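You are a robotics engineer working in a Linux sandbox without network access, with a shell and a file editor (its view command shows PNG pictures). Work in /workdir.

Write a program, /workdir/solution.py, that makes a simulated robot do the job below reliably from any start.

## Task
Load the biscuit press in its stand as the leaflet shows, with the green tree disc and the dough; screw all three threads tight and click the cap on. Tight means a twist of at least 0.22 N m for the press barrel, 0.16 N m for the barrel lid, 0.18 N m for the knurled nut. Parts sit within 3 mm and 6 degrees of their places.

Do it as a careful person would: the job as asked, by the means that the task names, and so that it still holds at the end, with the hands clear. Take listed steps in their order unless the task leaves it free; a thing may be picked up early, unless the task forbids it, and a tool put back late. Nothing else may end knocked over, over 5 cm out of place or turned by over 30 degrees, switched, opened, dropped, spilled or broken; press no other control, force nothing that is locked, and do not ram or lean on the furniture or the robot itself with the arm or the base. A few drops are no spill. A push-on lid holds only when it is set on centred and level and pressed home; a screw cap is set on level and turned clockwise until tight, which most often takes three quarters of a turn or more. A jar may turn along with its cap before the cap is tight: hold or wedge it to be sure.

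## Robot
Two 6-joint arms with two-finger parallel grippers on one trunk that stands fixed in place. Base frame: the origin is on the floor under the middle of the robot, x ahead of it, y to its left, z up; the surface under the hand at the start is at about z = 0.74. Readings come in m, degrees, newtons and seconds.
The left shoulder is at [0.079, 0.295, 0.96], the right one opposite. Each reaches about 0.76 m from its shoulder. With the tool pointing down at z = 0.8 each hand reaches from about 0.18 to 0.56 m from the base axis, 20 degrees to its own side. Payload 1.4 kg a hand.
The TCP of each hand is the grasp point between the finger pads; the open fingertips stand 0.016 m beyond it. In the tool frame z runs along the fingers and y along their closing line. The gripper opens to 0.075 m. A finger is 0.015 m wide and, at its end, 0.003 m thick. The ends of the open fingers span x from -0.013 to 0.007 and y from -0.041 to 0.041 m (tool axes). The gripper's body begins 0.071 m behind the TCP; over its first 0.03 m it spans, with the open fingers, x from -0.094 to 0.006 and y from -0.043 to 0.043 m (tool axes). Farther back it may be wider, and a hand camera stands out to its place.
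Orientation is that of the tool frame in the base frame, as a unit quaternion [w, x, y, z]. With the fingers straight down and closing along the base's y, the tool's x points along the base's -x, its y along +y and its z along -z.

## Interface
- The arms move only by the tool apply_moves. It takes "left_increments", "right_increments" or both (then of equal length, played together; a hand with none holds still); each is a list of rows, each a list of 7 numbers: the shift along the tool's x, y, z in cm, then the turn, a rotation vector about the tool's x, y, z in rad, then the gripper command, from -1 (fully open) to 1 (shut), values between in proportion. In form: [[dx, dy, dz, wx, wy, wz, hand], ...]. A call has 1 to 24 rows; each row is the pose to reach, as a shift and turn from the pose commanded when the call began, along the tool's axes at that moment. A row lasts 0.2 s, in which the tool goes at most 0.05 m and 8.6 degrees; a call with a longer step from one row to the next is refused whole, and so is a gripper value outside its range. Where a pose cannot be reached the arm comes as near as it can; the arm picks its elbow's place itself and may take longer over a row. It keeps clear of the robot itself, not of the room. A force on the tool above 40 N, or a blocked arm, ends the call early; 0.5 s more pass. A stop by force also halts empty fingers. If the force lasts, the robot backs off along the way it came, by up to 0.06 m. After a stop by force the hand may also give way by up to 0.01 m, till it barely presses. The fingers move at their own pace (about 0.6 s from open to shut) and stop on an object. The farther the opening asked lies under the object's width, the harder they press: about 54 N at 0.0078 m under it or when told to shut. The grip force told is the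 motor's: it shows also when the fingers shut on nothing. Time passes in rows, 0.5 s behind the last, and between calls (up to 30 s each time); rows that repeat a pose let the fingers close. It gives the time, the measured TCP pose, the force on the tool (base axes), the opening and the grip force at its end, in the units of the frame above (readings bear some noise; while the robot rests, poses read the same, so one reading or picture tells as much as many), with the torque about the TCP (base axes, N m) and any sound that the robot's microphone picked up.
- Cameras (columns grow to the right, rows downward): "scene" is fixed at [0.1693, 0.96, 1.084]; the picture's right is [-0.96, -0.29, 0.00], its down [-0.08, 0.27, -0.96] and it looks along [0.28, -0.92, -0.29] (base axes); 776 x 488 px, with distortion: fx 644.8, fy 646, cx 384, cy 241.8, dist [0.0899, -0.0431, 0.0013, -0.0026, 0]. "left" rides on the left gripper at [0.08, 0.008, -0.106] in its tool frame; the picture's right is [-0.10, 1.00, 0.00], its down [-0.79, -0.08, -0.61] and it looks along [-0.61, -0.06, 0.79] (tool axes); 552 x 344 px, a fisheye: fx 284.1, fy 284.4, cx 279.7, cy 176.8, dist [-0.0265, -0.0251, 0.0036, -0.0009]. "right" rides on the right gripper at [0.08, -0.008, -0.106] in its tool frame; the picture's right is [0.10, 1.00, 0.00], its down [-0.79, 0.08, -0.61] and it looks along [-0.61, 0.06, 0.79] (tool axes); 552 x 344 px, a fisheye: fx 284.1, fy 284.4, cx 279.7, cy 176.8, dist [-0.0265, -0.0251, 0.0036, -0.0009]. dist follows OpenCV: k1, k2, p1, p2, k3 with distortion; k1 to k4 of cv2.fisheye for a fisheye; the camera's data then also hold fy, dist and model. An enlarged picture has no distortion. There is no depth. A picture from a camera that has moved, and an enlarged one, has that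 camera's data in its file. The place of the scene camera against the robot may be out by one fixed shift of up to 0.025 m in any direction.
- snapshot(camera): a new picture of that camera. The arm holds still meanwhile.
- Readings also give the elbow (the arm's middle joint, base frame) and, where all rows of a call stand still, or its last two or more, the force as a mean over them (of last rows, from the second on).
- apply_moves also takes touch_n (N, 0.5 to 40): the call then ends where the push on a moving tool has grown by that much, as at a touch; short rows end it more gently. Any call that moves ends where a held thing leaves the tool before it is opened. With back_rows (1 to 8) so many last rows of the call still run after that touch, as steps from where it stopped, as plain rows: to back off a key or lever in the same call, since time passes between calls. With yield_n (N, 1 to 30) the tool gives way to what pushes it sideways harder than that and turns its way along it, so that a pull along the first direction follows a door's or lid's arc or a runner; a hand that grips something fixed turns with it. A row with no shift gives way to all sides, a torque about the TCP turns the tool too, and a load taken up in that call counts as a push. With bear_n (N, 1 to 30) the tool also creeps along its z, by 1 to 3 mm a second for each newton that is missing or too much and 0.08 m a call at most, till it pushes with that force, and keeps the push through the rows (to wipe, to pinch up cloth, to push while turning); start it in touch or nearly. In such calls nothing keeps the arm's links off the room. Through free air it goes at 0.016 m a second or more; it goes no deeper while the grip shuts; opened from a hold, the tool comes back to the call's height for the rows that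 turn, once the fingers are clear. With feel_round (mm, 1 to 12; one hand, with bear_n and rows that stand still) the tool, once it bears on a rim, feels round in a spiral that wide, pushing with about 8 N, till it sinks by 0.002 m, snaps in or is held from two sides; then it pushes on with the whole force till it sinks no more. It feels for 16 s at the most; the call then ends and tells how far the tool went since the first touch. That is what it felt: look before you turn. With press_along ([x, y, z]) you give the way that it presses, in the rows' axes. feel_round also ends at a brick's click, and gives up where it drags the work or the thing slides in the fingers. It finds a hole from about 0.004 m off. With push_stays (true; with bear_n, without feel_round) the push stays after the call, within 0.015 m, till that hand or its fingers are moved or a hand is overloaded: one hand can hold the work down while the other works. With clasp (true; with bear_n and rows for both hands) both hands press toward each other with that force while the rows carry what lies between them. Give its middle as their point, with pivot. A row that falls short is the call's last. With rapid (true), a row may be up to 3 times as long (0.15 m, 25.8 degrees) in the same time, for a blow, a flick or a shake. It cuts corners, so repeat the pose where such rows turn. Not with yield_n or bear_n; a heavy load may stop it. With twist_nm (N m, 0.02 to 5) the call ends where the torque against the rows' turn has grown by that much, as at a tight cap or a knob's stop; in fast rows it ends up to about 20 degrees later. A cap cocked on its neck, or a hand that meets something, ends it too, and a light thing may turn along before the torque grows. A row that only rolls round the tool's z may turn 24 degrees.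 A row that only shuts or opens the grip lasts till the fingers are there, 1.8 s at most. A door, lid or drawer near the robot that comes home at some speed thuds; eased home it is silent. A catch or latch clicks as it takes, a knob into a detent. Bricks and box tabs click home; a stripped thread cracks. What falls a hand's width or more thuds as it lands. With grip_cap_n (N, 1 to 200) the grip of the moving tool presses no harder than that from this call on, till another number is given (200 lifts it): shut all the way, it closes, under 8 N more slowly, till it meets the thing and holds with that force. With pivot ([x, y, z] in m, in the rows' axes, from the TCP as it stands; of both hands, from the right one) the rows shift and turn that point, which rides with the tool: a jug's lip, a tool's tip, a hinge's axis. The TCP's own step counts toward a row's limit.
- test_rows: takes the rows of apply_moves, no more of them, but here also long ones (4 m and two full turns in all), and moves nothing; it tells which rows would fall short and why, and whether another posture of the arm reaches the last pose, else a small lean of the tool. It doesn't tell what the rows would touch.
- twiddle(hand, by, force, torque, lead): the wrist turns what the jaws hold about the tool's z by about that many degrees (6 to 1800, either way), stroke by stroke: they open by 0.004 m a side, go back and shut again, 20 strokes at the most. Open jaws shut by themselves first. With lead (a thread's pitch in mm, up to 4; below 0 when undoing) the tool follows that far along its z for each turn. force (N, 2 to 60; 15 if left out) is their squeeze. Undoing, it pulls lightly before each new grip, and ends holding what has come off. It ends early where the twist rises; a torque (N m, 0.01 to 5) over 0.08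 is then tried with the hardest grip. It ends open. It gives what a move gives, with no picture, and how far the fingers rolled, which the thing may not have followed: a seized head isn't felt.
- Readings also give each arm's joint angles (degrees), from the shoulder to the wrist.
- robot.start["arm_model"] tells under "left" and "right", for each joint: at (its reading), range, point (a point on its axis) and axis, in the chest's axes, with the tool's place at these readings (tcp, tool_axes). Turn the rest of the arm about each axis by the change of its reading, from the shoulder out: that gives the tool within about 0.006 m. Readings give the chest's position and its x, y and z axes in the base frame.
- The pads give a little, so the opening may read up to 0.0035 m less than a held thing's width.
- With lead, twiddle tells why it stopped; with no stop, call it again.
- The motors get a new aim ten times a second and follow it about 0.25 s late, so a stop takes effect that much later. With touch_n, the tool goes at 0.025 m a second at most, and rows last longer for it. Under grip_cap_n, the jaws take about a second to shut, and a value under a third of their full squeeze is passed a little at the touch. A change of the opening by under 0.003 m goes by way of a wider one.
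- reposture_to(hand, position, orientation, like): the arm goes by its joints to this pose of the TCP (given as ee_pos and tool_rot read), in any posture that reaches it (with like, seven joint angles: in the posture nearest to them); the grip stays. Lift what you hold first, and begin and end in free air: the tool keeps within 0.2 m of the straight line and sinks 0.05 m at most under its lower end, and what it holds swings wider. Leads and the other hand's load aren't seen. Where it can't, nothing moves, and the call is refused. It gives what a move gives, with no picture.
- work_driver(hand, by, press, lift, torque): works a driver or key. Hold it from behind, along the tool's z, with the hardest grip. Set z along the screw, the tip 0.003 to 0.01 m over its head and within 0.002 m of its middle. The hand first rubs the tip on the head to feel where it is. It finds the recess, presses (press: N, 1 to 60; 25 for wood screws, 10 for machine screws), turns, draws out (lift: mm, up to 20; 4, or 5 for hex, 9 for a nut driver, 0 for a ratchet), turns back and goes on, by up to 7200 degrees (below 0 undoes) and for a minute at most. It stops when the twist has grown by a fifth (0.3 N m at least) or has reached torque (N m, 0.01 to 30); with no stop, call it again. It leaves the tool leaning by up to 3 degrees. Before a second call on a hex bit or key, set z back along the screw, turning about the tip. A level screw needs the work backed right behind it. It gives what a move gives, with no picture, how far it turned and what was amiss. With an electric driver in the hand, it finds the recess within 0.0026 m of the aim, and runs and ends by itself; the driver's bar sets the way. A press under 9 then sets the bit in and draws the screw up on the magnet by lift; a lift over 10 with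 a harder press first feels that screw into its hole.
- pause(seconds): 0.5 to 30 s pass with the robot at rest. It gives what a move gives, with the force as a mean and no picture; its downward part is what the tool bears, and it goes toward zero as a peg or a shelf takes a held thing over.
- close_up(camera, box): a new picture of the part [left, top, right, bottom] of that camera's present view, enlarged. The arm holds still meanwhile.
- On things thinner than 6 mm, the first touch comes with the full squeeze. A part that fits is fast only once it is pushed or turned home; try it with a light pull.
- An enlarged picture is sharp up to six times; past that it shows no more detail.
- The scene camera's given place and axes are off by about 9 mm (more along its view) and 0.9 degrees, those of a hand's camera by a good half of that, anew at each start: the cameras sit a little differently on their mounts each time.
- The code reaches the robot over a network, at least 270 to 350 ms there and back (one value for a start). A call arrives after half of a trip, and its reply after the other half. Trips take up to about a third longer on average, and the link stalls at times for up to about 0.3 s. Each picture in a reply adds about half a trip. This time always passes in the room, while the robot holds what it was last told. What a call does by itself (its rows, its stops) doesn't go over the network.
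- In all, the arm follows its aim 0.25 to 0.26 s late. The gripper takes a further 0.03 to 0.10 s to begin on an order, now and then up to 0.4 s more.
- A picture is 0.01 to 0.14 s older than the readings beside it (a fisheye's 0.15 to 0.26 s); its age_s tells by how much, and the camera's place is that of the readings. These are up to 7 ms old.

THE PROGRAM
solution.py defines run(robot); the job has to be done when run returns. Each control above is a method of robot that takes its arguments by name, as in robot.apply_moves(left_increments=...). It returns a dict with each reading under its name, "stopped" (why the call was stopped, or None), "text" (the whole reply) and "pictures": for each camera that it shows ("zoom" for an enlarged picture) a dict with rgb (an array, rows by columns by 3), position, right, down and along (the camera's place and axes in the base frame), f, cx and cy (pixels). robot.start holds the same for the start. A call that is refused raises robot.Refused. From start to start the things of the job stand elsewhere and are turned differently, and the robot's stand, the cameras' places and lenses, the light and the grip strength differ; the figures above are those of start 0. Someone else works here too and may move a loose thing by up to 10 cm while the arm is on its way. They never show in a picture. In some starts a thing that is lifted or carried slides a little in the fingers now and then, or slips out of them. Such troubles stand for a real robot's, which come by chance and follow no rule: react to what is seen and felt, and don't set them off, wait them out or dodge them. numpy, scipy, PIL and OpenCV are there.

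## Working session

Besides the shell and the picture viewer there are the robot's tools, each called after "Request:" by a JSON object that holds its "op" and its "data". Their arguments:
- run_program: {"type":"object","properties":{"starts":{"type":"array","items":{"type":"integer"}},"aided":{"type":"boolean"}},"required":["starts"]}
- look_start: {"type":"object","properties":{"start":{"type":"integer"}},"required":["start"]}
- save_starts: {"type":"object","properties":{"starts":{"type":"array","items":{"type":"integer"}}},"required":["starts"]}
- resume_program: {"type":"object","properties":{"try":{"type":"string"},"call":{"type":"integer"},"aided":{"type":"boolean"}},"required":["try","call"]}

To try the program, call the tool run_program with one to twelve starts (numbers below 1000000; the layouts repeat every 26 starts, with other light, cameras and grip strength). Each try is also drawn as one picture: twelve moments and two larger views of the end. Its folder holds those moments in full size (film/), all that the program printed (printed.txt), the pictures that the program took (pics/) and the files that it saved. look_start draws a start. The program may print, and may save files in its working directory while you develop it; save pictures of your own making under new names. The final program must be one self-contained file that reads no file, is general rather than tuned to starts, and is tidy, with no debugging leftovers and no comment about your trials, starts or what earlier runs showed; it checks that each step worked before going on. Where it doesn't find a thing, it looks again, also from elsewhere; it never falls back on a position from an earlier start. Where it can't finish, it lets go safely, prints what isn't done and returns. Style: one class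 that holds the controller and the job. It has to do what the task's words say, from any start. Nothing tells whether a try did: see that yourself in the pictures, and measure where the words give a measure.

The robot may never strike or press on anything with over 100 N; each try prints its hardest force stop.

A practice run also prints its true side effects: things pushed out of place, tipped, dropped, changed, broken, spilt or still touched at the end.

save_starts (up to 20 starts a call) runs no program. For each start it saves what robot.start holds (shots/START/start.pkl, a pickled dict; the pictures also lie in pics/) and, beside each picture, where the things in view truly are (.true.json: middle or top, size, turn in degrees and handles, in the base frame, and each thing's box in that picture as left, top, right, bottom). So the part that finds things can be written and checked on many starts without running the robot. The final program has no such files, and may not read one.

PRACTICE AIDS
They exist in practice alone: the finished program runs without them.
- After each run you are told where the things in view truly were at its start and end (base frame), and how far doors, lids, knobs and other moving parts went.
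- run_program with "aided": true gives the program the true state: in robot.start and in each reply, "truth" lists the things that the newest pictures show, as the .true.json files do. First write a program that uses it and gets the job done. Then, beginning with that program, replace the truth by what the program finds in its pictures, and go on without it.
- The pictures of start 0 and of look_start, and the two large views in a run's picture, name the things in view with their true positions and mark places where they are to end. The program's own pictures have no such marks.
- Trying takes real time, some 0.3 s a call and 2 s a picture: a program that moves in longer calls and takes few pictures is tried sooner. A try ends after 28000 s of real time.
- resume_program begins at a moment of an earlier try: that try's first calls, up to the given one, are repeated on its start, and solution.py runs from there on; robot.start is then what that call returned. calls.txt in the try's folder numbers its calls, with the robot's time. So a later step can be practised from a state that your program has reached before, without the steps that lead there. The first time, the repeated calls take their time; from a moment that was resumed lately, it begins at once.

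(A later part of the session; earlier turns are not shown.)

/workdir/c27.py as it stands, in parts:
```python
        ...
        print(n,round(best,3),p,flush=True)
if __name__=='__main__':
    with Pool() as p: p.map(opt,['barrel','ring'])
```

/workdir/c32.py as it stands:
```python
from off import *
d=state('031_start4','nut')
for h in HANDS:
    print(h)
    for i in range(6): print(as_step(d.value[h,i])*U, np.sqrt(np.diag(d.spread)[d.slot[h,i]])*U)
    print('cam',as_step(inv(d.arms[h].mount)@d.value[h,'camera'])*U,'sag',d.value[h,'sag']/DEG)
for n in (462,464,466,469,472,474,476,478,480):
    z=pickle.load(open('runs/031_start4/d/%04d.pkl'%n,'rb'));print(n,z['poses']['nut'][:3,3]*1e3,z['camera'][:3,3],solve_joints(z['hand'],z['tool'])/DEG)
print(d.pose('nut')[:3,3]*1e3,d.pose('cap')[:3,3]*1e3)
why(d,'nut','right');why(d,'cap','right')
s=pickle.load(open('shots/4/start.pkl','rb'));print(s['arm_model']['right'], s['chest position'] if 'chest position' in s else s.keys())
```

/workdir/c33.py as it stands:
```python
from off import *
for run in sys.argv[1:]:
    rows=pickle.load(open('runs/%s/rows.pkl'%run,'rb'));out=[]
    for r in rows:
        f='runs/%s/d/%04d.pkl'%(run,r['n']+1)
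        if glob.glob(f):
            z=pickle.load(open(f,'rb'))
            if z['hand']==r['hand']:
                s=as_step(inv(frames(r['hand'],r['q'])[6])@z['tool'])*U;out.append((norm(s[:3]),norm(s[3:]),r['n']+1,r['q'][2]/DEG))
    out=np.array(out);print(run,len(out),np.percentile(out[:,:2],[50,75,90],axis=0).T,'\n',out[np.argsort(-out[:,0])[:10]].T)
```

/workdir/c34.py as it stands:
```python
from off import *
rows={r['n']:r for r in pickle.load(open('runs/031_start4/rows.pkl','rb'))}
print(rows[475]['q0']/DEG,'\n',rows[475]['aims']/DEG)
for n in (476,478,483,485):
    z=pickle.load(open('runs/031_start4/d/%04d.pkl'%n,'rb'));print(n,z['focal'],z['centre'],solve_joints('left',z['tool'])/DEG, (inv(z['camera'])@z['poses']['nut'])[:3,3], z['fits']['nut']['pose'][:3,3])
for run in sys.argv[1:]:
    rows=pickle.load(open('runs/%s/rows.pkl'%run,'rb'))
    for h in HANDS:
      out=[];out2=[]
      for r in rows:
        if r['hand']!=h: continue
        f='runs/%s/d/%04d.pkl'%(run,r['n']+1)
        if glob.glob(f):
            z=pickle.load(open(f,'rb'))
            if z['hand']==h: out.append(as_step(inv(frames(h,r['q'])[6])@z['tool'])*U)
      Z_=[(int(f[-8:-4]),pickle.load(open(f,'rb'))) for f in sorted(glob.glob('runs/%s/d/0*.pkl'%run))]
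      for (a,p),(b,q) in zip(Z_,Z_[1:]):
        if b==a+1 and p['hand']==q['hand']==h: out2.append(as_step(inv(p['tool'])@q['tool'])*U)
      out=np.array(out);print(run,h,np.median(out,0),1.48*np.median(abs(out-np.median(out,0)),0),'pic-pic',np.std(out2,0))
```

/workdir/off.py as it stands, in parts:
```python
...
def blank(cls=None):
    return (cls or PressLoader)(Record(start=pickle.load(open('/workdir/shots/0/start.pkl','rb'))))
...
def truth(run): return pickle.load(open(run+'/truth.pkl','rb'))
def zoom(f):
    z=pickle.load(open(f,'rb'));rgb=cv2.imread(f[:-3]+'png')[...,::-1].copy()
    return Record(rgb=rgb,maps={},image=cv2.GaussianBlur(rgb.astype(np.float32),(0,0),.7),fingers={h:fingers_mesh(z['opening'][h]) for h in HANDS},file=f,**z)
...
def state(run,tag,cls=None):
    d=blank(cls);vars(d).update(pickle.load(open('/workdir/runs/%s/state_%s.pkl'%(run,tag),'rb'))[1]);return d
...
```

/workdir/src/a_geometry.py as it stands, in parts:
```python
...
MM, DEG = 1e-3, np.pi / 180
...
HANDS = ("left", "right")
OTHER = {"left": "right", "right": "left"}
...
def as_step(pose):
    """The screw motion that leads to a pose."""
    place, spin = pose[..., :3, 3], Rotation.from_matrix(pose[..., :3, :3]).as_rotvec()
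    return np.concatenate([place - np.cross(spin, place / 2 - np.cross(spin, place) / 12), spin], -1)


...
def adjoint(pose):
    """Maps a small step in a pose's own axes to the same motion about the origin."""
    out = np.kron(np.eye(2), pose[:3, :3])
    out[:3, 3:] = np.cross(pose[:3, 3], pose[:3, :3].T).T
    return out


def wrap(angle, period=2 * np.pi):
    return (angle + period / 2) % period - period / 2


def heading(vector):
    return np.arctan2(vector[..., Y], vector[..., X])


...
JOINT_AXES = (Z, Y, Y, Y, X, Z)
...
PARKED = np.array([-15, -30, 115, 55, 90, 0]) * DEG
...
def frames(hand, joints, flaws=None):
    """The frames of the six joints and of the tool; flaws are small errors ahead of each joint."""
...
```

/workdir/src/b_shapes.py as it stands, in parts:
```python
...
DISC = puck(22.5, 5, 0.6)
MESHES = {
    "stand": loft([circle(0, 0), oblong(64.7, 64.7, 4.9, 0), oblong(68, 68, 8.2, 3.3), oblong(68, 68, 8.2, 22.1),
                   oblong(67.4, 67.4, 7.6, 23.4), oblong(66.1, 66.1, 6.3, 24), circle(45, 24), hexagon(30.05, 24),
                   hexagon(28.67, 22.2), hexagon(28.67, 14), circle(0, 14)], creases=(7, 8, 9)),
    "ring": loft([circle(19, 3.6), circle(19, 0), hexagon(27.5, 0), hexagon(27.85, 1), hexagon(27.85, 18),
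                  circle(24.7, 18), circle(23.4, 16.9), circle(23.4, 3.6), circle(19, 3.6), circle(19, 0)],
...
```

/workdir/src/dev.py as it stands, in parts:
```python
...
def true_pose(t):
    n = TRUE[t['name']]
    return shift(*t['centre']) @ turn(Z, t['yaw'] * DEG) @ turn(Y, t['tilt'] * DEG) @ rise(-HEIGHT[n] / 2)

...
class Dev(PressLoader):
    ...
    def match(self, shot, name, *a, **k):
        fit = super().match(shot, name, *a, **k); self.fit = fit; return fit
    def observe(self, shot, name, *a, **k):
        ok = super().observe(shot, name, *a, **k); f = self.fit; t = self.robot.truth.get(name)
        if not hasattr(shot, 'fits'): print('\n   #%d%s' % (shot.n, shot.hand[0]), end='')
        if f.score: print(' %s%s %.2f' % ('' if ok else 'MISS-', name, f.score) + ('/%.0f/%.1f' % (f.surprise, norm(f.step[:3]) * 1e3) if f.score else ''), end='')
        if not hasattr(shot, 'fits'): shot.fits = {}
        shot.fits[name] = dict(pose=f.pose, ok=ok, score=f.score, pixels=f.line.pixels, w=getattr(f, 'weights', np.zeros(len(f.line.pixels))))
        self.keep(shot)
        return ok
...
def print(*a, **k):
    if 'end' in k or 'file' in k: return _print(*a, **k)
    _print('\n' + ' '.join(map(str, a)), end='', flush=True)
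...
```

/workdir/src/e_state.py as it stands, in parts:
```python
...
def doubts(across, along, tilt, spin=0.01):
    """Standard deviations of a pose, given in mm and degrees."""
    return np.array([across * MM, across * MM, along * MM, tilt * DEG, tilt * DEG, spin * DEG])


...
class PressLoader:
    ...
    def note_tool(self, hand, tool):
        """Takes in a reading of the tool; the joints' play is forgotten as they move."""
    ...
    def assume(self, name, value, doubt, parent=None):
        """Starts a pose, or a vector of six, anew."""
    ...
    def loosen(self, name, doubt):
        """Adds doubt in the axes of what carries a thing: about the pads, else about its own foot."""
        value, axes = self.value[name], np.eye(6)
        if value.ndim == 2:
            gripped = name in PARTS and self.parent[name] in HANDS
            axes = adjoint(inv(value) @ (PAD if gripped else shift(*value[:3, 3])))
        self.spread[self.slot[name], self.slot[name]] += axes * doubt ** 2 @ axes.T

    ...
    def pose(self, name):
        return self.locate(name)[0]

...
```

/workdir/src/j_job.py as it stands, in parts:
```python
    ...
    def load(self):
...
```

```bash
cd /workdir && ./lq 031_start4 | cut -c1-200 | head -170; export OMP_NUM_THREADS=1 OPENBLAS_NUM_THREADS=1; python3 c32.py
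```

```text
 #8 wide left stand ring disc barrel dough plunger lid bar nut cap
 #19 wide left ring disc barrel dough plunger lid bar nut cap
 #27 wide left ring disc dough lid
 #32 wide left ring disc
 #50 wide right disc
== checkpoint ring call 56 time 92.0 real 81
PICK ring right cost 3.2 pitch 35 at [248.44 -30.88 740.01] tilt 0 
LOWER ring stand True [-0.1 -0.3 8.3] [0.8 0.5 5.7] lean 0.3 grip [-4.6 -0. 0.5 -0.3 -0.6 -0.1] [-2.5, -2.0, -0.2]
>> ring foot [0.2 0.1 13.7] lean 0.3 yaw 0.6 stand [493.6 81.3] 49.8 TRUE [0. 0. 14.] -71.0 0 [0.499, 0.074] 48.0
== checkpoint disc call 83 time 132.2 real 116
PICK disc left cost 5.3 pitch 5 at [269.01 239.36 755.18] tilt 0 
LOWER disc ring True [-0.1 0.9 0.4] [-0.1 0.9 0.4] lean 0.3 grip [0.9 -0. -1.5 -0.4 -0.4 -0. ] [0.6, 0.1, 0.8]
>> disc foot [0.1 -0.2 17.8] lean 0.6 yaw 0.0 stand [493.4 81.5] 49.6 TRUE [0. 0. 17.5] 0.0 0 [0.499, 0.074] 48.0
== checkpoint barrel call 123 time 193.1 real 168
PICK barrel left cost 0.0 pitch 50 at [489.99 248.48 740. ] tilt 0 
LOWER barrel ring True [0. -0.3 6.1] [1. 1.2 0.2] lean 0.2 grip [0.8 0.2 -0.7 0. -0.4 0. ] [1.6, -0.3, 0.7]
 #197 twist 0.09 0.42 0.44 0.52
>> barrel foot [-0.2 0.2 22.7] lean 0.3 yaw 0.6 stand [493.1 83. ] 49.6 TRUE [0. 0. 23.] 76.0 0 [0.499, 0.074] 48.0
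== checkpoint dough call 206 time 360.9 real 331
PICK dough right cost 0.5 pitch 45 at [265.12 88.79 739.99] tilt 0 
LOWER dough barrel True [-0.5 -0.2 47.5] [-0.9 -0.5 1.1] lean 0.5 grip [-0.1 -0.3 -4. -0.3 0.2 0.2] [0.8, -0.1, 0.8]
>> dough foot [-1.3 -0.7 23.6] lean 0.8 yaw -0.0 stand [492.8 84.1] 49.8 TRUE [2. -1. 22.5] -150.0 0 [0.499, 0.074] 48.0
== checkpoint plunger call 236 time 414.2 real 369
PICK plunger right cost 0.0 pitch 55 at [470.9 -65.57 739.96] tilt 0 
LOWER plunger barrel True [0.3 0.4 26.2] [0.5 0.8 0.8] lean 0.1 grip [-2.4 0.1 1.7 0.1 0.1 -0.1] [-0.1, -0.3, 0.3]
>> plunger foot [-0.4 0. 88.4] lean 0.6 yaw 0.0 stand [492.3 84.3] 49.8 TRUE [0. 0. 87.5] 156.0 0 [0.499, 0.074] 48.0
== checkpoint lid call 268 time 462.2 real 409
PICK lid right cost 0.7 pitch 52 at [594.96 -96.18 739.99] tilt 0 
LOWER lid plunger True [-0.2 1.1 105.2] [0.5 0.4 1.6] lean 0.1 grip [0.6 -0. 0.7 -0.1 0.5 -0.4] [-0.2, 1.0, 0.5]
LOWER lid barrel True [-0.3 -0.8 5.3] [0.6 0.1 1. ] lean 0.1 grip [0.7 -0.1 0.4 -0.1 0.4 -0.4] [0.1, -0.1, 2.0]
 #367 twist 0.21 0.30 0.34 0.36 0.31 0.29 0.39 0.23 -0.02 0.43 0.51 0.62
>> lid foot [-0.2 -0.1 103.1] lean 0.1 yaw 0.0 stand [492.7 85. ] 48.1 TRUE [0. 0. 103.5] 33.0 0 [0.499, 0.073] 46.0
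== checkpoint bar call 389 time 680.4 real 638
PICK bar right cost 16.8 pitch 51 at [600.06 -256.01 739.91] tilt 0 VIA [0.31 0.38]
PICK bar left cost 6.6 pitch 44 at [313.44 385.58 740. ] tilt 0 
LOWER bar plunger True [0.6 0.7 78.2] [0.1 0.5 2. ] lean 0.4 grip [-0. -0. 0.8 0.6 0.5 -0.5] [0.3, -0.4, 0.3]
LOWER bar lid True [0.5 -0.2 20.3] [-0.1 1.3 0.1] lean 0.1 grip [-0. -0. 0.8 0.7 0.6 -0.6] [-2.4, 0.4, 0.4]
>> bar foot [0.3 0.1 117.7] lean 1.5 yaw 91.2 stand [493.2 85. ] 48.1 TRUE [0. 1. 118.5] 137.0 0 [0.499, 0.073] 46.0
== checkpoint nut call 459 time 807.6 real 738
 #463 wide left nut
Trying again: no grip on the nut can bring it to its place.
Trying again: no grip on the nut can bring it to its place.
Trying again: no grip on the nut can bring it to its place.
 #473 wide left nut
Trying again: no grip on the nut can bring it to its place.
 #477 wide left nut
Trying again: no grip on the nut can bring it to its place.
Trying again: no grip on the nut can bring it to its place.
 #484 wide left nut
Trying again: no grip on the nut can bring it to its place.
Stopped: the nut could not be put in its place. Not done: nut, cap.

left
[ 0.76 -0.41 -0.75  0.07 -0.32  3.14] [0.67 0.62 0.6  0.11 0.12 0.26]
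[-0.26 -0.03 -0.76  0.27 -0.06  0.08] [0.61 0.65 0.6  0.12 0.3  0.2 ]
[ 0.01 -0.03 -0.65 -0.08 -0.25 -0.06] [0.69 0.65 0.35 0.08 0.3  0.09]
[-0.13 -0.03  0.23  0.02  3.87  0.03] [0.67 0.65 0.45 0.08 0.31 0.06]
[ 0.32  0.    0.57  3.32 -0.01  0.11] [0.58 0.65 0.55 0.25 0.2  0.15]
[ 0.4  -0.12 -0.04  0.02 -0.09 -1.25] [0.58 0.54 0.55 0.2  0.16 0.24]
cam [ 2.41  0.06 -0.35  0.    0.   -0.17] sag [0.   0.04 0.03 0.31 0.29 0.  ]
right
[-0.74 -0.33  0.92  0.   -0.31  1.89] [0.69 0.63 0.62 0.1  0.13 0.28]
[-0.65  0.33  0.94  0.21 -1.05  0.04] [0.64 0.66 0.62 0.13 0.4  0.2 ]
[-0.11  0.32 -0.23 -0.07  1.05 -0.19] [0.69 0.66 0.47 0.09 0.35 0.12]
[ 0.09  0.34 -0.13  0.11 -2.92  0.24] [0.69 0.66 0.53 0.11 0.3  0.08]
[ 0.07  0.34 -0.22 -0.16 -0.02  0.01] [0.58 0.66 0.55 0.27 0.2  0.13]
[ 0.08 -0.25  0.45 -0.   -0.04 -4.31] [0.58 0.48 0.54 0.2  0.13 0.2 ]
cam [ 4.54  1.07  0.79  0.24 -0.49  0.29] sag [ 0.    0.05 -0.01  0.25  0.2  -0.  ]
462 [690.67   6.06 739.99] [0.51 0.15 0.93] [ 25.04  60.5   38.36  46.91  84.57 -15.6 ]
464 [693.86   7.39 739.98] [0.51 0.15 0.93] [ 24.93  60.9   36.26  48.03  84.23 -15.77]
466 [695.11   6.83 740.  ] [0.51 0.15 0.93] [ 24.79  62.95  32.09  50.38  84.16 -15.79]
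469 [695.05   6.34 740.03] [0.51 0.15 0.94] [ 24.9   64.2   29.39  51.56  84.17 -15.72]
472 [695.05   6.34 740.03] [0.52 0.15 0.95] [ 24.93  63.83  27.35  52.37  84.14 -15.59]
474 [697.03   3.83 739.99] [0.52 0.15 0.95] [ 24.95  64.04  26.91  52.58  84.14 -15.59]
476 [697.03   3.83 739.99] [0.54 0.22 0.89] [ 17.45  50.48  64.92  22.96  68.   -31.15]
478 [692.04   7.16 739.99] [0.54 0.22 0.88] [ 17.43  50.43  65.62  22.97  67.97 -31.17]
480 [696.29   3.25 740.07] [0.51 0.15 0.93] [ 24.94  61.93  35.3   48.96  84.13 -15.69]
[690.67   6.06 739.99] [ 756.77 -116.7   740.  ]
nut right pitch 51 [-3. -2. 15.] [23. 88. 22. 22. 86.  1.] room -0 [('table', 6.7), ('stand', 60.7)]
nut right pitch 51 [-3. -1. 15.] [25. 88. 21. 22. 95.  8.] room -1 [('table', 6.7), ('stand', 34.7)]
nut right pitch 56 [-3. -1. 14.] [ 27.  82.  37.   9. 105.  15.] room 15 [('table', -5.1), ('stand', 11.9)]
nut right pitch 56 [-3. -1. 14.] [25. 80. 42.  5. 95.  8.] room 20 [('table', -5.1), ('stand', 34.5)]
cap right pitch 45 [-3.  0. 22.] [  19.   95.   15.   32.  111. -153.] room -35 [('table', 4.4), ('nut', 42.7)]
cap right pitch 45 [-3.  0. 22.] [  17.   84.   39.   16.  103. -163.] room -45 [('table', 4.3), ('nut', 56.8)]
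cap right pitch 45 [ 0.  0. 19.] [  17.   86.   36.   17.  103. -163.] room -45 [('table', 1.5), ('nut', 55.8)]
cap right pitch 45 [-2. -1. 22.] [  9.  84.  38.  17.  76. 170.] room -52 [('table', 4.3), ('nut', 90.0)]
{'at': [-24.44, 6.54, 0.0, 101.77, 71.6, 90.59, -24.15], 'range': [[-148.0, 173.0], [-88.0, 118.0], [0.0, 0.0], [2.0, 175.0], [-88.0, 88.0], [2.0, 178.0], [-118.0, 118.0]], 'point': [[0.06, -0.3, -0.0409], [0.0782, -0.3083, 0.0], [0.0782, -0.3083, 0.0], [0.1056, -0.3207, 0.2623], [0.3345, -0.4247, 0.2423], [0.3706, -0.4411, 0.1684], [0.3345, -0.4251, 0.133]], 'axis': [[0.0, 0.0, 1.0], [0.4137, 0.9104, 0.0], [0.0, 0.0, 0.0], [0.4137, 0.9104, 0.0], [0.4137, 0.9104, 0.0], [-0.9104, 0.4137, -0.0018], [-0.0027, -0.0102, -0.9999]], 'slides': [False, False, False, False, False, False, False], 'tcp': [0.2902, -0.4263, 0.0021], 'tool_axes': [[-1.0, 0.005, 0.0026], [0.005, 0.9999, -0.0102], [-0.0027, -0.0102, -0.9999]]} [-0.0003, -0.0001, 0.96]
```

```bash
cd /workdir; export OMP_NUM_THREADS=1 OPENBLAS_NUM_THREADS=1; python3 c33.py 031_start4 030_start1 027_start2; python3 c34.py 031_start4 030_start1 027_start2; cat c29.py c35.py
```

```text
031_start4 63 [[0.97 1.61 2.06]
 [0.17 0.23 0.29]] 
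 [[  8.94   4.86   3.09   2.64   2.32   2.32   2.11   1.87   1.82   1.81]
 [  1.38   0.5    0.43   0.32   0.31   0.29   0.28   0.15   0.01   0.24]
 [476.   483.   406.    61.    44.    64.   469.   317.   398.   291.  ]
 [ 65.6   65.16  35.26 119.88  77.75 123.53  30.46  88.84  87.63  72.88]]
030_start1 68 [[1.07 1.44 1.74]
 [0.08 0.12 0.14]] 
 [[  2.57   2.09   1.92   1.86   1.83   1.76   1.74   1.74   1.63   1.59]
 [  0.2    0.28   0.07   0.17   0.05   0.03   0.08   0.26   0.04   0.08]
 [ 48.   480.   264.    46.   322.   566.   147.    99.   229.   472.  ]
 [127.   109.76 118.24  94.75 120.52  95.76 141.62  87.86 143.33 109.76]]
027_start2 71 [[0.61 0.86 1.45]
 [0.15 0.18 0.21]] 
 [[  3.18   2.32   2.02   1.83   1.7    1.54   1.53   1.45   1.34   1.33]
 [  0.41   0.32   0.4    0.16   0.21   0.25   0.17   0.03   0.25   0.05]
 [163.    55.    15.   158.   193.    17.   177.   417.   361.   299.  ]
 [ 42.89  82.05  53.89  40.86  73.64  58.71 146.1  117.46 125.81  63.51]]
[ 24.95  64.04  26.91  52.58  84.14 -15.59] 
 [[ 22.82  59.71  37.07  44.74  79.75 -19.8 ]
 [ 20.97  56.28  46.87  37.28  75.61 -23.68]
 [ 19.12  52.85  56.66  29.83  71.47 -27.56]
 [ 17.26  49.42  66.45  22.37  67.33 -31.44]]
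476 1484.2 [226.6 765.6] [ 17.45  50.48  64.92  22.96  68.   -31.15] [ 0.   -0.11  0.28] [ 0.   -0.11  0.28]
478 967.7 [304.  705.1] [ 17.43  50.43  65.62  22.97  67.97 -31.17] [ 0.   -0.1   0.28] [ 0.   -0.1   0.28]
483 1444.8 [256.1 817.9] [ 17.52  50.26  65.92  22.63  67.77 -31.28] [ 0.01 -0.1   0.28] [ 0.01 -0.1   0.28]
485 1089.5 [253.2 689.2] [ 17.54  50.27  65.93  22.65  67.75 -31.27] [ 0.01 -0.1   0.28] [ 0.01 -0.1   0.28]
031_start4 left [-0.06  0.24 -0.08 -0.14  0.    0.03] [0.43 0.25 0.27 0.06 0.09 0.06] pic-pic [0.08 0.05 0.04 0.   0.01 0.01]
031_start4 right [ 1.4   0.13 -0.07 -0.08  0.11 -0.  ] [0.56 0.28 0.29 0.07 0.09 0.03] pic-pic [0. 0. 0. 0. 0. 0.]
030_start1 left [-0.73  0.04  0.09 -0.01  0.01 -0.04] [0.34 0.31 0.24 0.05 0.07 0.05] pic-pic [0.05 0.04 0.04 0.   0.01 0.  ]
030_start1 right [ 0.48  0.59 -1.14  0.01 -0.02  0.  ] [0.17 0.57 0.32 0.05 0.06 0.04] pic-pic nan
027_start2 left [ 0.19 -0.36 -0.17 -0.07  0.05  0.09] [0.29 0.28 0.14 0.06 0.06 0.05] pic-pic [0.04 0.04 0.02 0.   0.   0.  ]
027_start2 right [ 0.02  0.2  -0.61  0.07  0.1  -0.02] [0.34 0.23 0.4  0.06 0.08 0.07] pic-pic [0.03 0.04 0.01 0.   0.   0.  ]
from off import *
np.set_printoptions(suppress=True, linewidth=220, precision=2)
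run='runs/'+sys.argv[1];R=[tuple(map(int,a.split('-'))) for a in sys.argv[2:]];out=[]
for f in sorted(glob.glob(run+'/d/[0-9]*.pkl')):
    n=int(f[-8:-4]);t=pickle.load(open(f,'rb'))['truth'];out.append((n,' '.join('%s %.0f/%.0f'%(k,t[k]['yaw'],t[k]['tilt']) for k in('stand','ring','barrel','lid','nut') if k in t)))
for r in pickle.load(open(run+'/rows.pkl','rb')):
    h=r['hand'];T=frames(h,r['q'])[6];C=frames(h,r['aims'][-1])[6]
    out.append((r['n'],'  head %.1f cmd %.1f'%(heading(T[:,Y])/DEG,heading(C[:,Y])/DEG),'lag',(r['aims'][-1]-r['q'])/DEG,'q',(r['q']/DEG).round(1),r['reply'][h+'_force'],r['reply'][h+'_ft_torque']))
for o in sorted(out,key=lambda o:o[0]):
    if any(a<=o[0]<=b for a,b in R): print(*o)
from off import *
for run in sys.argv[1:]:
    o=pickle.load(open(run+'/out.pkl','rb'));print(run)
    for P in dict.fromkeys(x[0] for x in o):
        for k in dict.fromkeys(x[1] for x in o):
            r=[x for x in o if x[:2]==(P,k)];a,b=(np.array([x[i] for x in r]) for i in(2,3));q=solve_joints('right',b)
            print(P,k,'step rms',np.sqrt((np.diff(b[:,:3,3],axis=0)**2).mean(0))*1e3,'creep %.2f'%(np.sqrt(((a-b)[:,:3,3]**2).sum(1).mean())*1e3),'q',np.sqrt((np.diff(q,axis=0)**2).mean(0))/DEG,'std',b[:,:3,3].std(0)*1e3)
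numpy/_core/_methods.py:222: RuntimeWarning: Degrees of freedom <= 0 for slice
  ret = _var(a, axis=axis, dtype=dtype, out=out, ddof=ddof,
numpy/_core/_methods.py:180: RuntimeWarning: invalid value encountered in divide
  arrmean = um.true_divide(arrmean, div, out=arrmean,
numpy/_core/_methods.py:214: RuntimeWarning: invalid value encountered in scalar divide
  ret = ret.dtype.type(ret / rcount)
```

```bash
cd /workdir && export OMP_NUM_THREADS=1 OPENBLAS_NUM_THREADS=1; cp -r src old/src_1655; ./lg 031_start4 | head -60; cat > c36.py <<'EOF'
from off import *
class R(PressLoader):
    carry=False
    def learn(self, slopes, spread, step, information):
        old=dict(self.value); super().learn(slopes, spread, step, information)
        if self.carry:
            A=np.eye(len(self.spread))
            for n,v in self.value.items():
                if v.ndim==2: A[self.slot[n],self.slot[n]]=adjoint(inv(v)@old[n])
            self.spread=A@self.spread@A.T
def replay(run,carry,skip=(),upto=60):
    s=state(run,'ring');d=blank(R);d.carry=carry
    for h in HANDS: d.arms[h].mount=d.value[h,'camera']=s.arms[h].mount; d.arms[h].joints=PARKED
    rows={r['n']:r for r in pickle.load(open('runs/%s/rows.pkl'%run,'rb'))}
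    for f in sorted(glob.glob('runs/%s/d/0*.pkl'%run)):
        n=int(f[-8:-4])
        if n>upto: break
        z=zoom(f);h=z.hand;t=z.truth.get('stand')
        for name in z.fits:
            if name not in ('stand',*HANDS) or n in skip: continue
            d.note_tool(h,z.tool);d.arms[OTHER[h]].joints=PARKED
            if name=='stand' and name not in d.things: d.assume(name,z.poses['stand'],doubts(12,.3,.1,5))
            fit=d.match(z,name);ok=d.observe(z,name)
            mv=(as_step(inv(frames(h,rows[n-1]['q'])[6])@z.tool)*U).round(1) if n-1 in rows else ''
            if name=='stand': print(n,h,ok,'%.2f %.0f'%(fit.score,fit.surprise),(d.pose('stand')[:2,3]-t['centre'][:2])*1e3,'%.1f'%(wrap(heading(d.pose('stand')[:,0])-t['yaw']*DEG,np.pi)/DEG),np.array([as_step(d.value[h,i])[3+a]/DEG for i,a in enumerate(JOINT_AXES)]),mv)
if __name__=='__main__':
  for run in sys.argv[1:]:
    for c in (0,1): print(run,c);replay(run,c)
EOF
python3 c36.py 031_start4 030_start1
```

```text
   #4l left 0.74/1/2.4
   #6l left 0.77/1/0.5
   #8 wide left stand ring disc barrel dough plunger lid bar nut cap
   #9l stand 0.71/0/1.0 stand 0.71/0/1.0
   #11l stand 0.75/4/2.4
   #13l stand 0.78/9/6.2
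   #15l stand 0.80/7/4.0
   #17l stand 0.75/2/1.6
   #19 wide left ring disc barrel dough plunger lid bar nut cap
   #20l nut 0.67/0/2.2
   #21l cap 0.71/0/0.5
   #22l bar 0.46/0/2.2
   #23l plunger 0.59/1/0.5
   #24l barrel 0.57/0/1.4
   #27 wide left ring disc dough lid
   #28l heart 0.85/0/1.6
   #29l lid 0.80/0/3.1
   #30l dough 0.89/0/0.8
   #32 wide left ring disc
   #33l ring 0.62/1/2.2
   #37r right 0.75/2/3.5
   #39r right 0.80/0/0.1
   #42r stand 0.78/1/0.7 stand 0.78/1/0.7
   #44r stand 0.79/3/0.9
   #46r stand 0.79/6/3.0
   #48r stand 0.78/4/2.9
   #50 wide right disc
   #51r star 0.75/0/2.6
   #52r disc 0.55/0/3.5
   #54 wide right
   #56 wide right
== checkpoint ring call 56 time 92.0 real 81
   #58r ring 0.68/2/2.5
   #59 wide right
PICK ring right cost 3.2 pitch 35 at [248.44 -30.88 740.01] tilt 0 
   #61r ring 0.64/1/1.2
   #64r ring 0.49/5/1.5 s1.2
   width 0.0554 53.9
== checkpoint ring_held call 68 time 111.4 real 95
   #71r stand 0.83/2/1.4 ring 0.58/1/3.5
   #72l stand 0.55/6/2.5 ring 0.63/0/0.3 s1.3 s2.2 s1.1
   #76r stand 0.38/1/0.6 ring 0.65/0/0.3
   #77l stand 0.60/2/0.8 MISS-ring 0.16/1/1.7
LOWER ring stand True [-0.1 -0.3  8.3] [0.8 0.5 5.7] lean 0.3 grip [-4.6 -0.   0.5 -0.3 -0.6 -0.1] [-2.5, -2.0, -0.2]
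   #82l stand 0.69/2/0.8 ring 0.68/0/0.5
   #83r stand 0.79/1/0.5 ring 0.66/0/0.2
>> ring foot [ 0.2  0.1 13.7] lean 0.3 yaw 0.6 stand [493.6  81.3] 49.8 TRUE [ 0.  0. 14.] -71.0 0 [0.499, 0.074] 48.0
== checkpoint disc call 83 time 132.2 real 116
   #86l disc 0.93/5/6.7
   #87 wide left
   #88l coaster 0.62/1/2.5
PICK disc left cost 5.3 pitch 5 at [269.01 239.36 755.18] tilt 0 
   #90l disc 0.96/5/3.3
   #93l disc 0.96/7/2.3 s1.7 s1.3
   width 0.0428 53.9
== checkpoint disc_held call 98 time 158.9 real 134
   #101l stand 0.85/2/1.9 ring 0.38/0/0.4 disc 0.84/0/1.1
   #102r stand 0.53/3/2.3 MISS-ring 0.24/1/0.7 disc 0.35/2/1.8 s1.2
   #104l stand 0.84/3/0.9 ring 0.43/0/0.2 disc 0.87/0/0.2
031_start4 0
9 left True 0.72 2 [-11.65  -5.68] 0.6 [ 0.39  0.21 -0.01  2.93  2.53 -2.26] 
11 left True 0.75 3 [-11.07  -1.37] 2.4 [-0.06  0.04  0.07  3.01  1.95 -4.35] [-0.2  0.3 -0.  -0.1 -0.1  0. ]
13 left True 0.78 8 [-15.46  -3.01] 1.1 [ 0.39 -0.3   0.31  3.54  2.78 -2.51] [ 0.5  0.5  0.6 -0.2 -0.  -0. ]
15 left True 0.79 7 [-15.81  -6.  ] 0.4 [ 0.57 -0.25  0.21  3.31  3.12 -1.91] [-0.5  0.7 -0.3 -0.1 -0.2  0. ]
17 left True 0.75 2 [-15.49  -5.43] 0.3 [ 0.56 -0.38  0.43  3.14  3.02 -1.83] [-0.1  1.  -0.1 -0.2 -0.1 -0. ]
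42 right True 0.74 8 [-6.93  7.71] 2.1 [ 1.69 -1.16  0.43 -2.21  0.08 -4.04] [ 1.1  0.1  0.  -0.   0.2 -0. ]
44 right True 0.82 2 [-6.62  8.09] 2.1 [ 1.96 -1.26  0.75 -2.51  0.29 -3.97] [ 2.2  0.7 -0.1 -0.2  0.3  0.1]
46 right True 0.80 3 [-5.52  9.96] 2.4 [ 1.96 -1.07  0.41 -2.56  0.13 -4.22] [ 0.4 -0.3  0.  -0.   0.2  0. ]
48 right True 0.78 4 [-5.48 10.29] 2.3 [ 1.83 -1.16  0.55 -2.74 -0.03 -4.39] [ 0.8  0.2 -0.2 -0.   0.2  0.1]
031_start4 1
9 left True 0.71 2 [-11.67  -5.71] 0.6 [ 0.4   0.21 -0.01  2.93  2.54 -2.26] 
11 left True 0.75 3 [-11.15  -1.42] 2.4 [-0.07  0.04  0.08  3.02  1.96 -4.35] [-0.2  0.3 -0.  -0.1 -0.1  0. ]
13 left True 0.78 8 [-15.21  -3.64] 1.0 [ 0.36 -0.22  0.24  3.52  2.81 -2.48] [ 0.5  0.5  0.6 -0.2 -0.  -0. ]
15 left True 0.79 7 [-15.79  -5.88] 0.4 [ 0.6  -0.25  0.21  3.31  3.15 -1.87] [-0.5  0.7 -0.3 -0.1 -0.2  0. ]
17 left True 0.75 2 [-15.48  -5.52] 0.2 [ 0.57 -0.36  0.41  3.13  3.05 -1.79] [-0.1  1.  -0.1 -0.2 -0.1 -0. ]
42 right True 0.74 8 [-6.97  7.77] 2.1 [ 1.69 -1.16  0.42 -2.2   0.07 -4.05] [ 1.1  0.1  0.  -0.   0.2 -0. ]
44 right True 0.82 2 [-6.65  8.14] 2.1 [ 1.96 -1.26  0.74 -2.5   0.29 -3.97] [ 2.2  0.7 -0.1 -0.2  0.3  0.1]
46 right True 0.80 3 [-5.58 10.04] 2.4 [ 1.97 -1.07  0.39 -2.55  0.13 -4.22] [ 0.4 -0.3  0.  -0.   0.2  0. ]
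48 right True 0.78 4 [-5.55 10.4 ] 2.4 [ 1.84 -1.16  0.54 -2.73 -0.03 -4.39] [ 0.8  0.2 -0.2 -0.   0.2  0.1]
030_start1 0
9 left True 0.72 1 [-2.12  0.78] -1.5 [-0.37 -0.29 -0.26  0.27 -1.09  1.96] 
11 left True 0.75 1 [-1.42  2.99] 0.1 [-0.63 -0.55  0.02  0.34 -1.78  0.14] [ 0.  -0.4  0.2  0.   0.1 -0.1]
13 left True 0.73 1 [-0.39  2.35] 0.3 [-0.61 -0.37 -0.07  0.19 -1.71  0.04] [-0.7  0.2  0.1 -0.   0.1 -0. ]
15 left True 0.71 4 [-1.49  0.99] 0.1 [-0.57 -0.44 -0.06  0.14 -1.52  0.12] [-0.6 -0.4  0.1  0.  -0.1  0. ]
17 left True 0.79 1 [-1.48  0.48] 0.1 [-0.57 -0.45 -0.04  0.02 -1.41  0.23] [-0.7 -0.2  0.4  0.  -0.  -0. ]
46 right True 0.67 2 [0.55 1.98] 0.5 [ 1.48 -0.36 -0.49 -0.67  1.38 -1.88] [ 0.2  1.7 -0.8 -0.1 -0.1 -0.1]
48 right True 0.77 3 [2.11 4.  ] 1.0 [ 0.87  0.04 -0.99 -0.76  0.87 -3.1 ] [-0.1  2.4 -0.8 -0.1 -0.1  0.2]
50 right True 0.72 1 [2.38 4.13] 1.2 [ 0.71  0.1  -1.06 -0.66  0.78 -3.26] [ 0.2  0.  -0.1  0.  -0.  -0.1]
52 right True 0.79 2 [2.63 5.01] 1.1 [ 0.77  0.14 -0.96 -0.94  0.84 -3.08] [ 0.3 -0.9 -0.9 -0.  -0.  -0.1]
030_start1 1
9 left True 0.72 1 [-2.12  0.8 ] -1.5 [-0.37 -0.29 -0.26  0.27 -1.1   1.96] 
11 left True 0.75 1 [-1.28  3.02] 0.2 [-0.63 -0.53  0.    0.34 -1.8   0.11] [ 0.  -0.4  0.2  0.   0.1 -0.1]
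13 left True 0.73 1 [-0.46  2.21] 0.3 [-0.63 -0.36 -0.07  0.19 -1.71  0.03] [-0.7  0.2  0.1 -0.   0.1 -0. ]
15 left True 0.72 4 [-1.07  1.03] 0.2 [-0.53 -0.38 -0.09  0.12 -1.52  0.09] [-0.6 -0.4  0.1  0.  -0.1  0. ]
17 left True 0.79 1 [-0.92  0.69] 0.2 [-0.52 -0.4  -0.07  0.01 -1.42  0.2 ] [-0.7 -0.2  0.4  0.  -0.  -0. ]
46 right True 0.67 2 [1.   1.98] 0.6 [ 1.42 -0.36 -0.48 -0.75  1.36 -1.97] [ 0.2  1.7 -0.8 -0.1 -0.1 -0.1]
48 right True 0.77 2 [2.37 3.75] 1.0 [ 0.85  0.02 -0.96 -0.8   0.88 -3.05] [-0.1  2.4 -0.8 -0.1 -0.1  0.2]
50 right True 0.71 1 [2.66 3.89] 1.1 [ 0.67  0.09 -1.04 -0.7   0.78 -3.24] [ 0.2  0.  -0.1  0.  -0.  -0.1]
52 right True 0.79 2 [2.92 4.76] 1.1 [ 0.73  0.13 -0.94 -0.96  0.84 -3.09] [ 0.3 -0.9 -0.9 -0.  -0.  -0.1]
```

```bash
cd /workdir && export OMP_NUM_THREADS=1 OPENBLAS_NUM_THREADS=1; cat > c37.py <<'EOF'
from c36 import *
def replay(run,upto=130,base=0):
    s=state(run,'ring');d=blank(R);d.carry=1
    for h in HANDS:
        d.arms[h].mount=d.value[h,'camera']=s.arms[h].mount; d.arms[h].joints=PARKED
        d.loosen((h,0),doubts(base,base,base*.1))
    tot=0
    for f in sorted(glob.glob('runs/%s/d/0*.pkl'%run)):
        n=int(f[-8:-4])
        if n>upto: break
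        z=zoom(f);h=z.hand
        for name in z.fits:
            if name not in HANDS and (z.parent.get(name) is not None or name not in z.truth or name not in z.poses): continue
            d.note_tool(h,z.tool);d.arms[OTHER[h]].joints=PARKED
            if name not in HANDS and name not in d.things:
                p=z.poses[name].copy();p[:2,3]=true_pose(z.truth[name])[:2,3]
                if name=='stand': p=true_pose(z.truth[name])
                d.assume(name,p,doubts(.5,.3 if MESHES[name] is not DISC else 3,.1,.4 if name=='stand' else 3))
            fit=d.match(z,name);ok=d.observe(z,name);tot+=fit.surprise
            print('%d%s %s %.2f/%.0f'%(n,h[0],name,fit.score,fit.surprise),end=', ')
    print('\ntotal',tot)
    for h in HANDS: print(np.array([as_step(d.value[h,i])[3+a]/DEG for i,a in enumerate(JOINT_AXES)]),'base',as_step(d.value[h,0])*U,'sum',sum(as_step(d.value[h,i])*U for i in range(1,6)),'sag',d.value[h,'sag']/DEG,'cam',as_step(inv(d.arms[h].mount)@d.value[h,'camera'])*U)
for run in sys.argv[1:]:
    for b in (0,8): print(run,b);replay(run,base=b)
EOF
python3 c37.py 031_start4 030_start1 027_start2
```

```text
031_start4 0
4l left 0.74/1, 6l left 0.78/1, 9l stand 0.66/6, 11l stand 0.41/5, 13l stand 0.78/3, 15l stand 0.80/3, 17l stand 0.77/7, 20l nut 0.68/6, 21l cap 0.71/0, 22l bar 0.47/2, 23l plunger 0.60/2, 24l barrel 0.56/2, 28l heart 0.41/17, 29l lid 0.77/3, 30l dough 0.15/0, 33l ring 0.23/4, 37r right 0.75/2, 39r right 0.80/0, 42r stand 0.79/3, 44r stand 0.80/2, 46r stand 0.79/6, 48r stand 0.79/5, 51r star 0.48/0, 52r disc 0.33/0, 58r ring 0.66/13, 61r ring 0.59/1, 64r ring 0.66/6, 71r stand 0.66/5, 72l stand 0.44/9, 76r stand 0.28/1, 77l stand 0.43/2, 82l stand 0.51/0, 83r stand 0.56/1, 86l disc 0.64/25, 88l coaster 0.24/4, 90l disc 0.95/2,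 93l disc 0.95/7, 101l stand 0.38/4, 102r stand 0.33/1, 104l stand 0.36/1, 105r stand 0.35/4, 109l stand 0.38/2, 110r stand 0.36/1, 114l stand 0.41/2, 115r stand 0.37/1, 122l stand 0.58/3, 123r stand 0.46/2, 126l barrel 0.14/2, 128l barrel 0.13/2, 130l barrel 0.20/2, 
total 186.40823173329224
[ 1.69  2.05 -1.83  3.62  3.29 -0.54] base [ 2.18 -0.02 -0.15  0.15 -0.48  1.69] sum [ 0.35  4.92  0.1   3.32  3.87 -0.5 ] sag [ 0.   -0.04  0.06  0.41  0.18 -0.  ] cam [ 2.46  0.04 -0.25 -0.    0.   -0.3 ]
[ 0.56 -1.42  0.67 -2.62  0.23 -3.83] base [-1.41  0.12  0.1  -0.07  0.13  0.56] sum [ 0.71  3.68 -1.46  0.47 -3.53 -3.88] sag [ 0.    0.05  0.02  0.28  0.21 -0.  ] cam [ 4.63  0.9   0.32  0.11 -0.53  0.22]
031_start4 8
4l left 0.74/1, 6l left 0.78/1, 9l stand 0.71/3, 11l stand 0.74/10, 13l stand 0.78/3, 15l stand 0.80/2, 17l stand 0.75/3, 20l nut 0.67/0, 21l cap 0.71/0, 22l bar 0.43/1, 23l plunger 0.60/3, 24l barrel 0.55/2, 28l heart 0.88/2, 29l lid 0.79/1, 30l dough 0.85/1, 33l ring 0.62/1, 37r right 0.75/2, 39r right 0.80/0, 42r stand 0.79/2, 44r stand 0.82/2, 46r stand 0.81/3, 48r stand 0.79/4, 51r star 0.47/0, 52r disc 0.32/0, 58r ring 0.66/1, 61r ring 0.65/1, 64r ring 0.51/3, 71r stand 0.67/2, 72l stand 0.52/9, 76r stand 0.29/3, 77l stand 0.51/2, 82l stand 0.58/1, 83r stand 0.56/1, 86l disc 0.68/2, 88l coaster 0.60/8, 90l disc 0.94/4, 93l disc 0.95/5, 101l stand 0.64/3, 102r stand 0.43/4, 104l stand 0.65/2, 105r stand 0.48/3, 109l stand 0.67/1, 110r stand 0.47/2, 114l stand 0.64/0, 115r stand 0.51/1, 122l stand 0.63/4, 123r stand 0.54/1, 126l barrel 0.54/3, 128l barrel 0.54/1, 130l barrel 0.37/5, 
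total 119.88867004025822
[ 1.02 -0.22 -0.19  3.98  3.16 -1.36] base [16.07  2.96 -3.29  0.26 -0.42  1.02] sum [ 0.28  1.43 -1.5   3.4   3.48 -1.57] sag [ 0.    0.05  0.02  0.31  0.26 -0.  ] cam [ 2.46  0.   -0.55 -0.07 -0.01 -0.25]
[-0.29 -0.09 -0.01 -2.81 -0.19 -4.24] base [-12.59   2.53   2.92   0.02  -0.25  -0.29] sum [ 0.11  0.49  1.02 -0.17 -2.97 -4.21] sag [ 0.    0.03  0.02  0.25  0.19 -0.  ] cam [ 4.59  0.93  0.81  0.17 -0.53  0.28]
030_start1 0
4l left 0.65/1, 6l left 0.68/1, 9l stand 0.72/1, 11l stand 0.75/1, 13l stand 0.74/1, 15l stand 0.72/4, 17l stand 0.79/1, 20l heart 0.69/8, 21l star 0.76/0, 22l disc 0.85/3, 23l lid 0.73/1, 24l nut 0.71/1, 25l cap 0.68/1, 26l bar 0.60/1, 27l plunger 0.66/3, 28l barrel 0.46/1, 29l ring 0.63/0, 32l coaster 0.50/21, 33l dough 0.07/0, 36l star 0.27/0, 37l coaster 0.49/9, 41r right 0.71/6, 43r right 0.74/3, 46r stand 0.65/2, 48r stand 0.75/6, 50r stand 0.69/6, 52r stand 0.44/4, 55r star 0.80/2, 60r heart 0.70/1, 63l ring 0.63/3, 66l ring 0.69/2, 69l ring 0.38/4, 78l stand 0.68/3, 79r stand 0.44/4, 83l stand 0.59/4, 84r stand 0.42/2, 89l stand 0.60/2, 90r stand 0.47/2, 93l disc 0.96/2, 96l disc 0.90/1, 99l disc 0.93/15, 108l stand 0.55/6, 109r stand 0.40/6, 111r stand 0.42/1, 112l stand 0.57/3, 113r stand 0.49/4, 115l stand 0.60/4, 116r stand 0.48/2, 120l stand 0.59/2, 121r stand 0.50/2, 126l stand 0.58/3, 127r stand 0.53/1, 130l barrel 0.59/1, 
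total 169.83364951662537
[-0.16  0.11  0.12 -0.06 -1.01  0.5 ] base [ 1.16 -0.99 -0.2   0.02 -0.79 -0.16] sum [ 0.64 -1.3   0.37 -1.01  0.17  0.44] sag [0.   0.04 0.01 0.32 0.2  0.  ] cam [ 0.02 -0.27  5.2   0.32 -0.2  -0.16]
[ 0.45 -1.18  0.1  -1.31  0.46 -2.1 ] base [-0.96 -0.49 -0.2  -0.38 -0.16  0.45] sum [ 0.24  0.33 -0.77  0.35 -2.53 -2.03] sag [ 0.    0.06  0.04  0.31  0.3  -0.  ] cam [ 3.11 -0.84 10.16  0.59  0.09  0.1 ]
030_start1 8
4l left 0.65/1, 6l left 0.68/1, 9l stand 0.72/0, 11l stand 0.75/1, 13l stand 0.74/1, 15l stand 0.72/2, 17l stand 0.79/1, 20l heart 0.69/3, 21l star 0.78/0, 22l disc 0.85/2, 23l lid 0.72/1, 24l nut 0.71/1, 25l cap 0.68/1, 26l bar 0.59/1, 27l plunger 0.66/3, 28l barrel 0.47/1, 29l ring 0.63/0, 32l coaster 0.57/9, 33l dough 0.08/0, 36l star 0.57/1, 37l coaster 0.52/7, 41r right 0.71/6, 43r right 0.74/3, 46r stand 0.68/2, 48r stand 0.76/2, 50r stand 0.72/1, 52r stand 0.79/1, 55r star 0.86/3, 60r heart 0.76/1, 63l ring 0.62/4, 66l ring 0.70/1, 69l ring 0.36/2, 78l stand 0.68/3, 79r stand 0.56/2, 83l stand 0.59/4, 84r stand 0.48/1, 89l stand 0.60/2, 90r stand 0.51/1, 93l disc 0.95/1, 96l disc 0.92/1, 99l disc 0.94/15, 108l stand 0.55/4, 109r stand 0.41/3, 111r stand 0.42/1, 112l stand 0.57/2, 113r stand 0.49/2, 115l stand 0.60/5, 116r stand 0.49/1, 120l stand 0.59/3, 121r stand 0.50/1, 126l stand 0.58/3, 127r stand 0.54/1, 130l barrel 0.59/1, 
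total 119.48684095565291
[-0.06  0.26  0.2  -0.09 -0.88  0.51] base [ 0.53 -2.5  -1.93  0.01 -1.29 -0.06] sum [ 0.47 -0.6   0.18 -0.9   0.39  0.53] sag [0.   0.05 0.02 0.32 0.22 0.  ] cam [ 0.06 -0.23  5.16  0.32 -0.22 -0.17]
[ 0.32 -0.2  -0.97 -0.79  0.62 -2.2 ] base [-7.24 -2.27 -3.49 -0.56 -0.53  0.32] sum [-0.18 -0.36  0.09  0.57 -2.03 -1.97] sag [0.   0.02 0.03 0.31 0.26 0.  ] cam [ 3.09 -1.3  10.32  0.35  0.08  0.16]
027_start2 0
4l left 0.69/2, 6l left 0.80/1, 9l stand 0.83/2, 11l stand 0.76/4, 13l stand 0.82/1, 15l stand 0.81/2, 17l stand 0.82/5, 20l heart 0.84/9, 21l star 0.80/0, 22l disc 0.76/2, 23l lid 0.74/0, 24l nut 0.72/2, 25l cap 0.66/0, 26l bar 0.61/0, 27l plunger 0.00/0, 28l plunger 0.00/0, 29l barrel 0.49/1, 30l ring 0.33/0, 31l ring 0.33/1, 34l heart 0.83/2, 35l coaster 0.64/6, 36l ring 0.39/0, 39l star 0.69/6, 40l disc 0.68/1, 44r right 0.69/2, 46r right 0.74/0, 49r stand 0.79/5, 51r stand 0.75/2, 53r stand 0.77/5, 55r stand 0.84/1, 58r star 0.86/1, 59r plunger 0.78/1, 62r heart 0.42/3, 68l heart 0.80/1, 69l star 0.71/1, 70l disc 0.70/1, 73l heart 0.85/2, 74l star 0.67/1, 75l disc 0.80/0, 79r heart 0.86/13, 80r star 0.85/1, 81r dough 0.58/1, 84l ring 0.48/2, 86l star 0.46/1, 87l disc 0.66/2, 90r ring 0.21/6, 93r ring 0.26/9, 101r stand 0.66/6, 102l stand 0.36/4, 106r stand 0.60/0, 107l stand 0.37/1, 112l stand 0.41/3, 113r stand 0.58/4, 116l disc 0.82/5, 118l heart 0.90/1, 119l star 0.86/0, 120l disc 0.81/1, 122l disc 0.88/5, 125l disc 0.89/8, 
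total 144.61856962263906
[-0.16  0.11 -0.38  0.06 -0.18  4.55] base [ 0.82 -1.58  0.13  0.06 -0.4  -0.16] sum [ 0.2   0.2   0.87 -0.12 -0.27  4.28] sag [ 0.    0.03  0.03  0.31  0.23 -0.  ] cam [ 0.9   4.79  0.98 -0.37  0.11 -0.23]
[ 0.03 -0.77  0.33 -0.54  1.05  7.03] base [-0.06 -0.13 -0.03 -0.19 -0.26  0.03] sum [ 0.55  0.11 -0.9   1.07 -1.08  6.82] sag [0.   0.05 0.03 0.31 0.23 0.  ] cam [-2.77  1.27 -5.59 -0.39 -0.04  0.45]
027_start2 8
4l left 0.69/2, 6l left 0.80/1, 9l stand 0.83/2, 11l stand 0.77/2, 13l stand 0.82/1, 15l stand 0.81/1, 17l stand 0.82/5, 20l heart 0.83/5, 21l star 0.80/1, 22l disc 0.76/1, 23l lid 0.74/1, 24l nut 0.72/2, 25l cap 0.66/0, 26l bar 0.61/0, 27l plunger 0.00/0, 28l plunger 0.00/0, 29l barrel 0.49/1, 30l ring 0.33/0, 31l ring 0.33/0, 34l heart 0.82/1, 35l coaster 0.65/2, 36l ring 0.36/1, 39l star 0.71/3, 40l disc 0.68/0, 44r right 0.69/2, 46r right 0.74/0, 49r stand 0.81/4, 51r stand 0.74/1, 53r stand 0.78/3, 55r stand 0.85/2, 58r star 0.87/1, 59r plunger 0.77/1, 62r heart 0.87/1, 68l heart 0.80/1, 69l star 0.70/0, 70l disc 0.70/1, 73l heart 0.83/2, 74l star 0.69/1, 75l disc 0.80/0, 79r heart 0.87/8, 80r star 0.88/2, 81r dough 0.61/0, 84l ring 0.49/1, 86l star 0.45/0, 87l disc 0.66/1, 90r ring 0.47/2, 93r ring 0.45/2, 101r stand 0.65/10, 102l stand 0.36/4, 106r stand 0.60/1, 107l stand 0.36/1, 112l stand 0.39/3, 113r stand 0.58/3, 116l disc 0.82/7, 118l heart 0.89/1, 119l star 0.85/1, 120l disc 0.81/1, 122l disc 0.88/2, 125l disc 0.90/8, 
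total 111.32248935457781
[-0.01 -0.16 -0.24  0.13 -0.18  4.63] base [ 1.33 -3.79 -0.34  0.14 -0.43 -0.01] sum [ 0.37  0.83  0.5  -0.12 -0.34  4.28] sag [ 0.    0.04  0.03  0.3   0.25 -0.  ] cam [ 0.91  4.75  0.85 -0.41  0.1  -0.25]
[ 0.28 -0.1   0.69 -0.6   1.    7.32] base [ 1.61 -2.03 -2.03 -0.01 -1.35  0.28] sum [ 0.46 -0.57 -0.96  1.03 -0.09  7.3 ] sag [0.   0.05 0.02 0.3  0.24 0.  ] cam [-2.71  1.28 -5.69 -0.39 -0.07  0.45]
```

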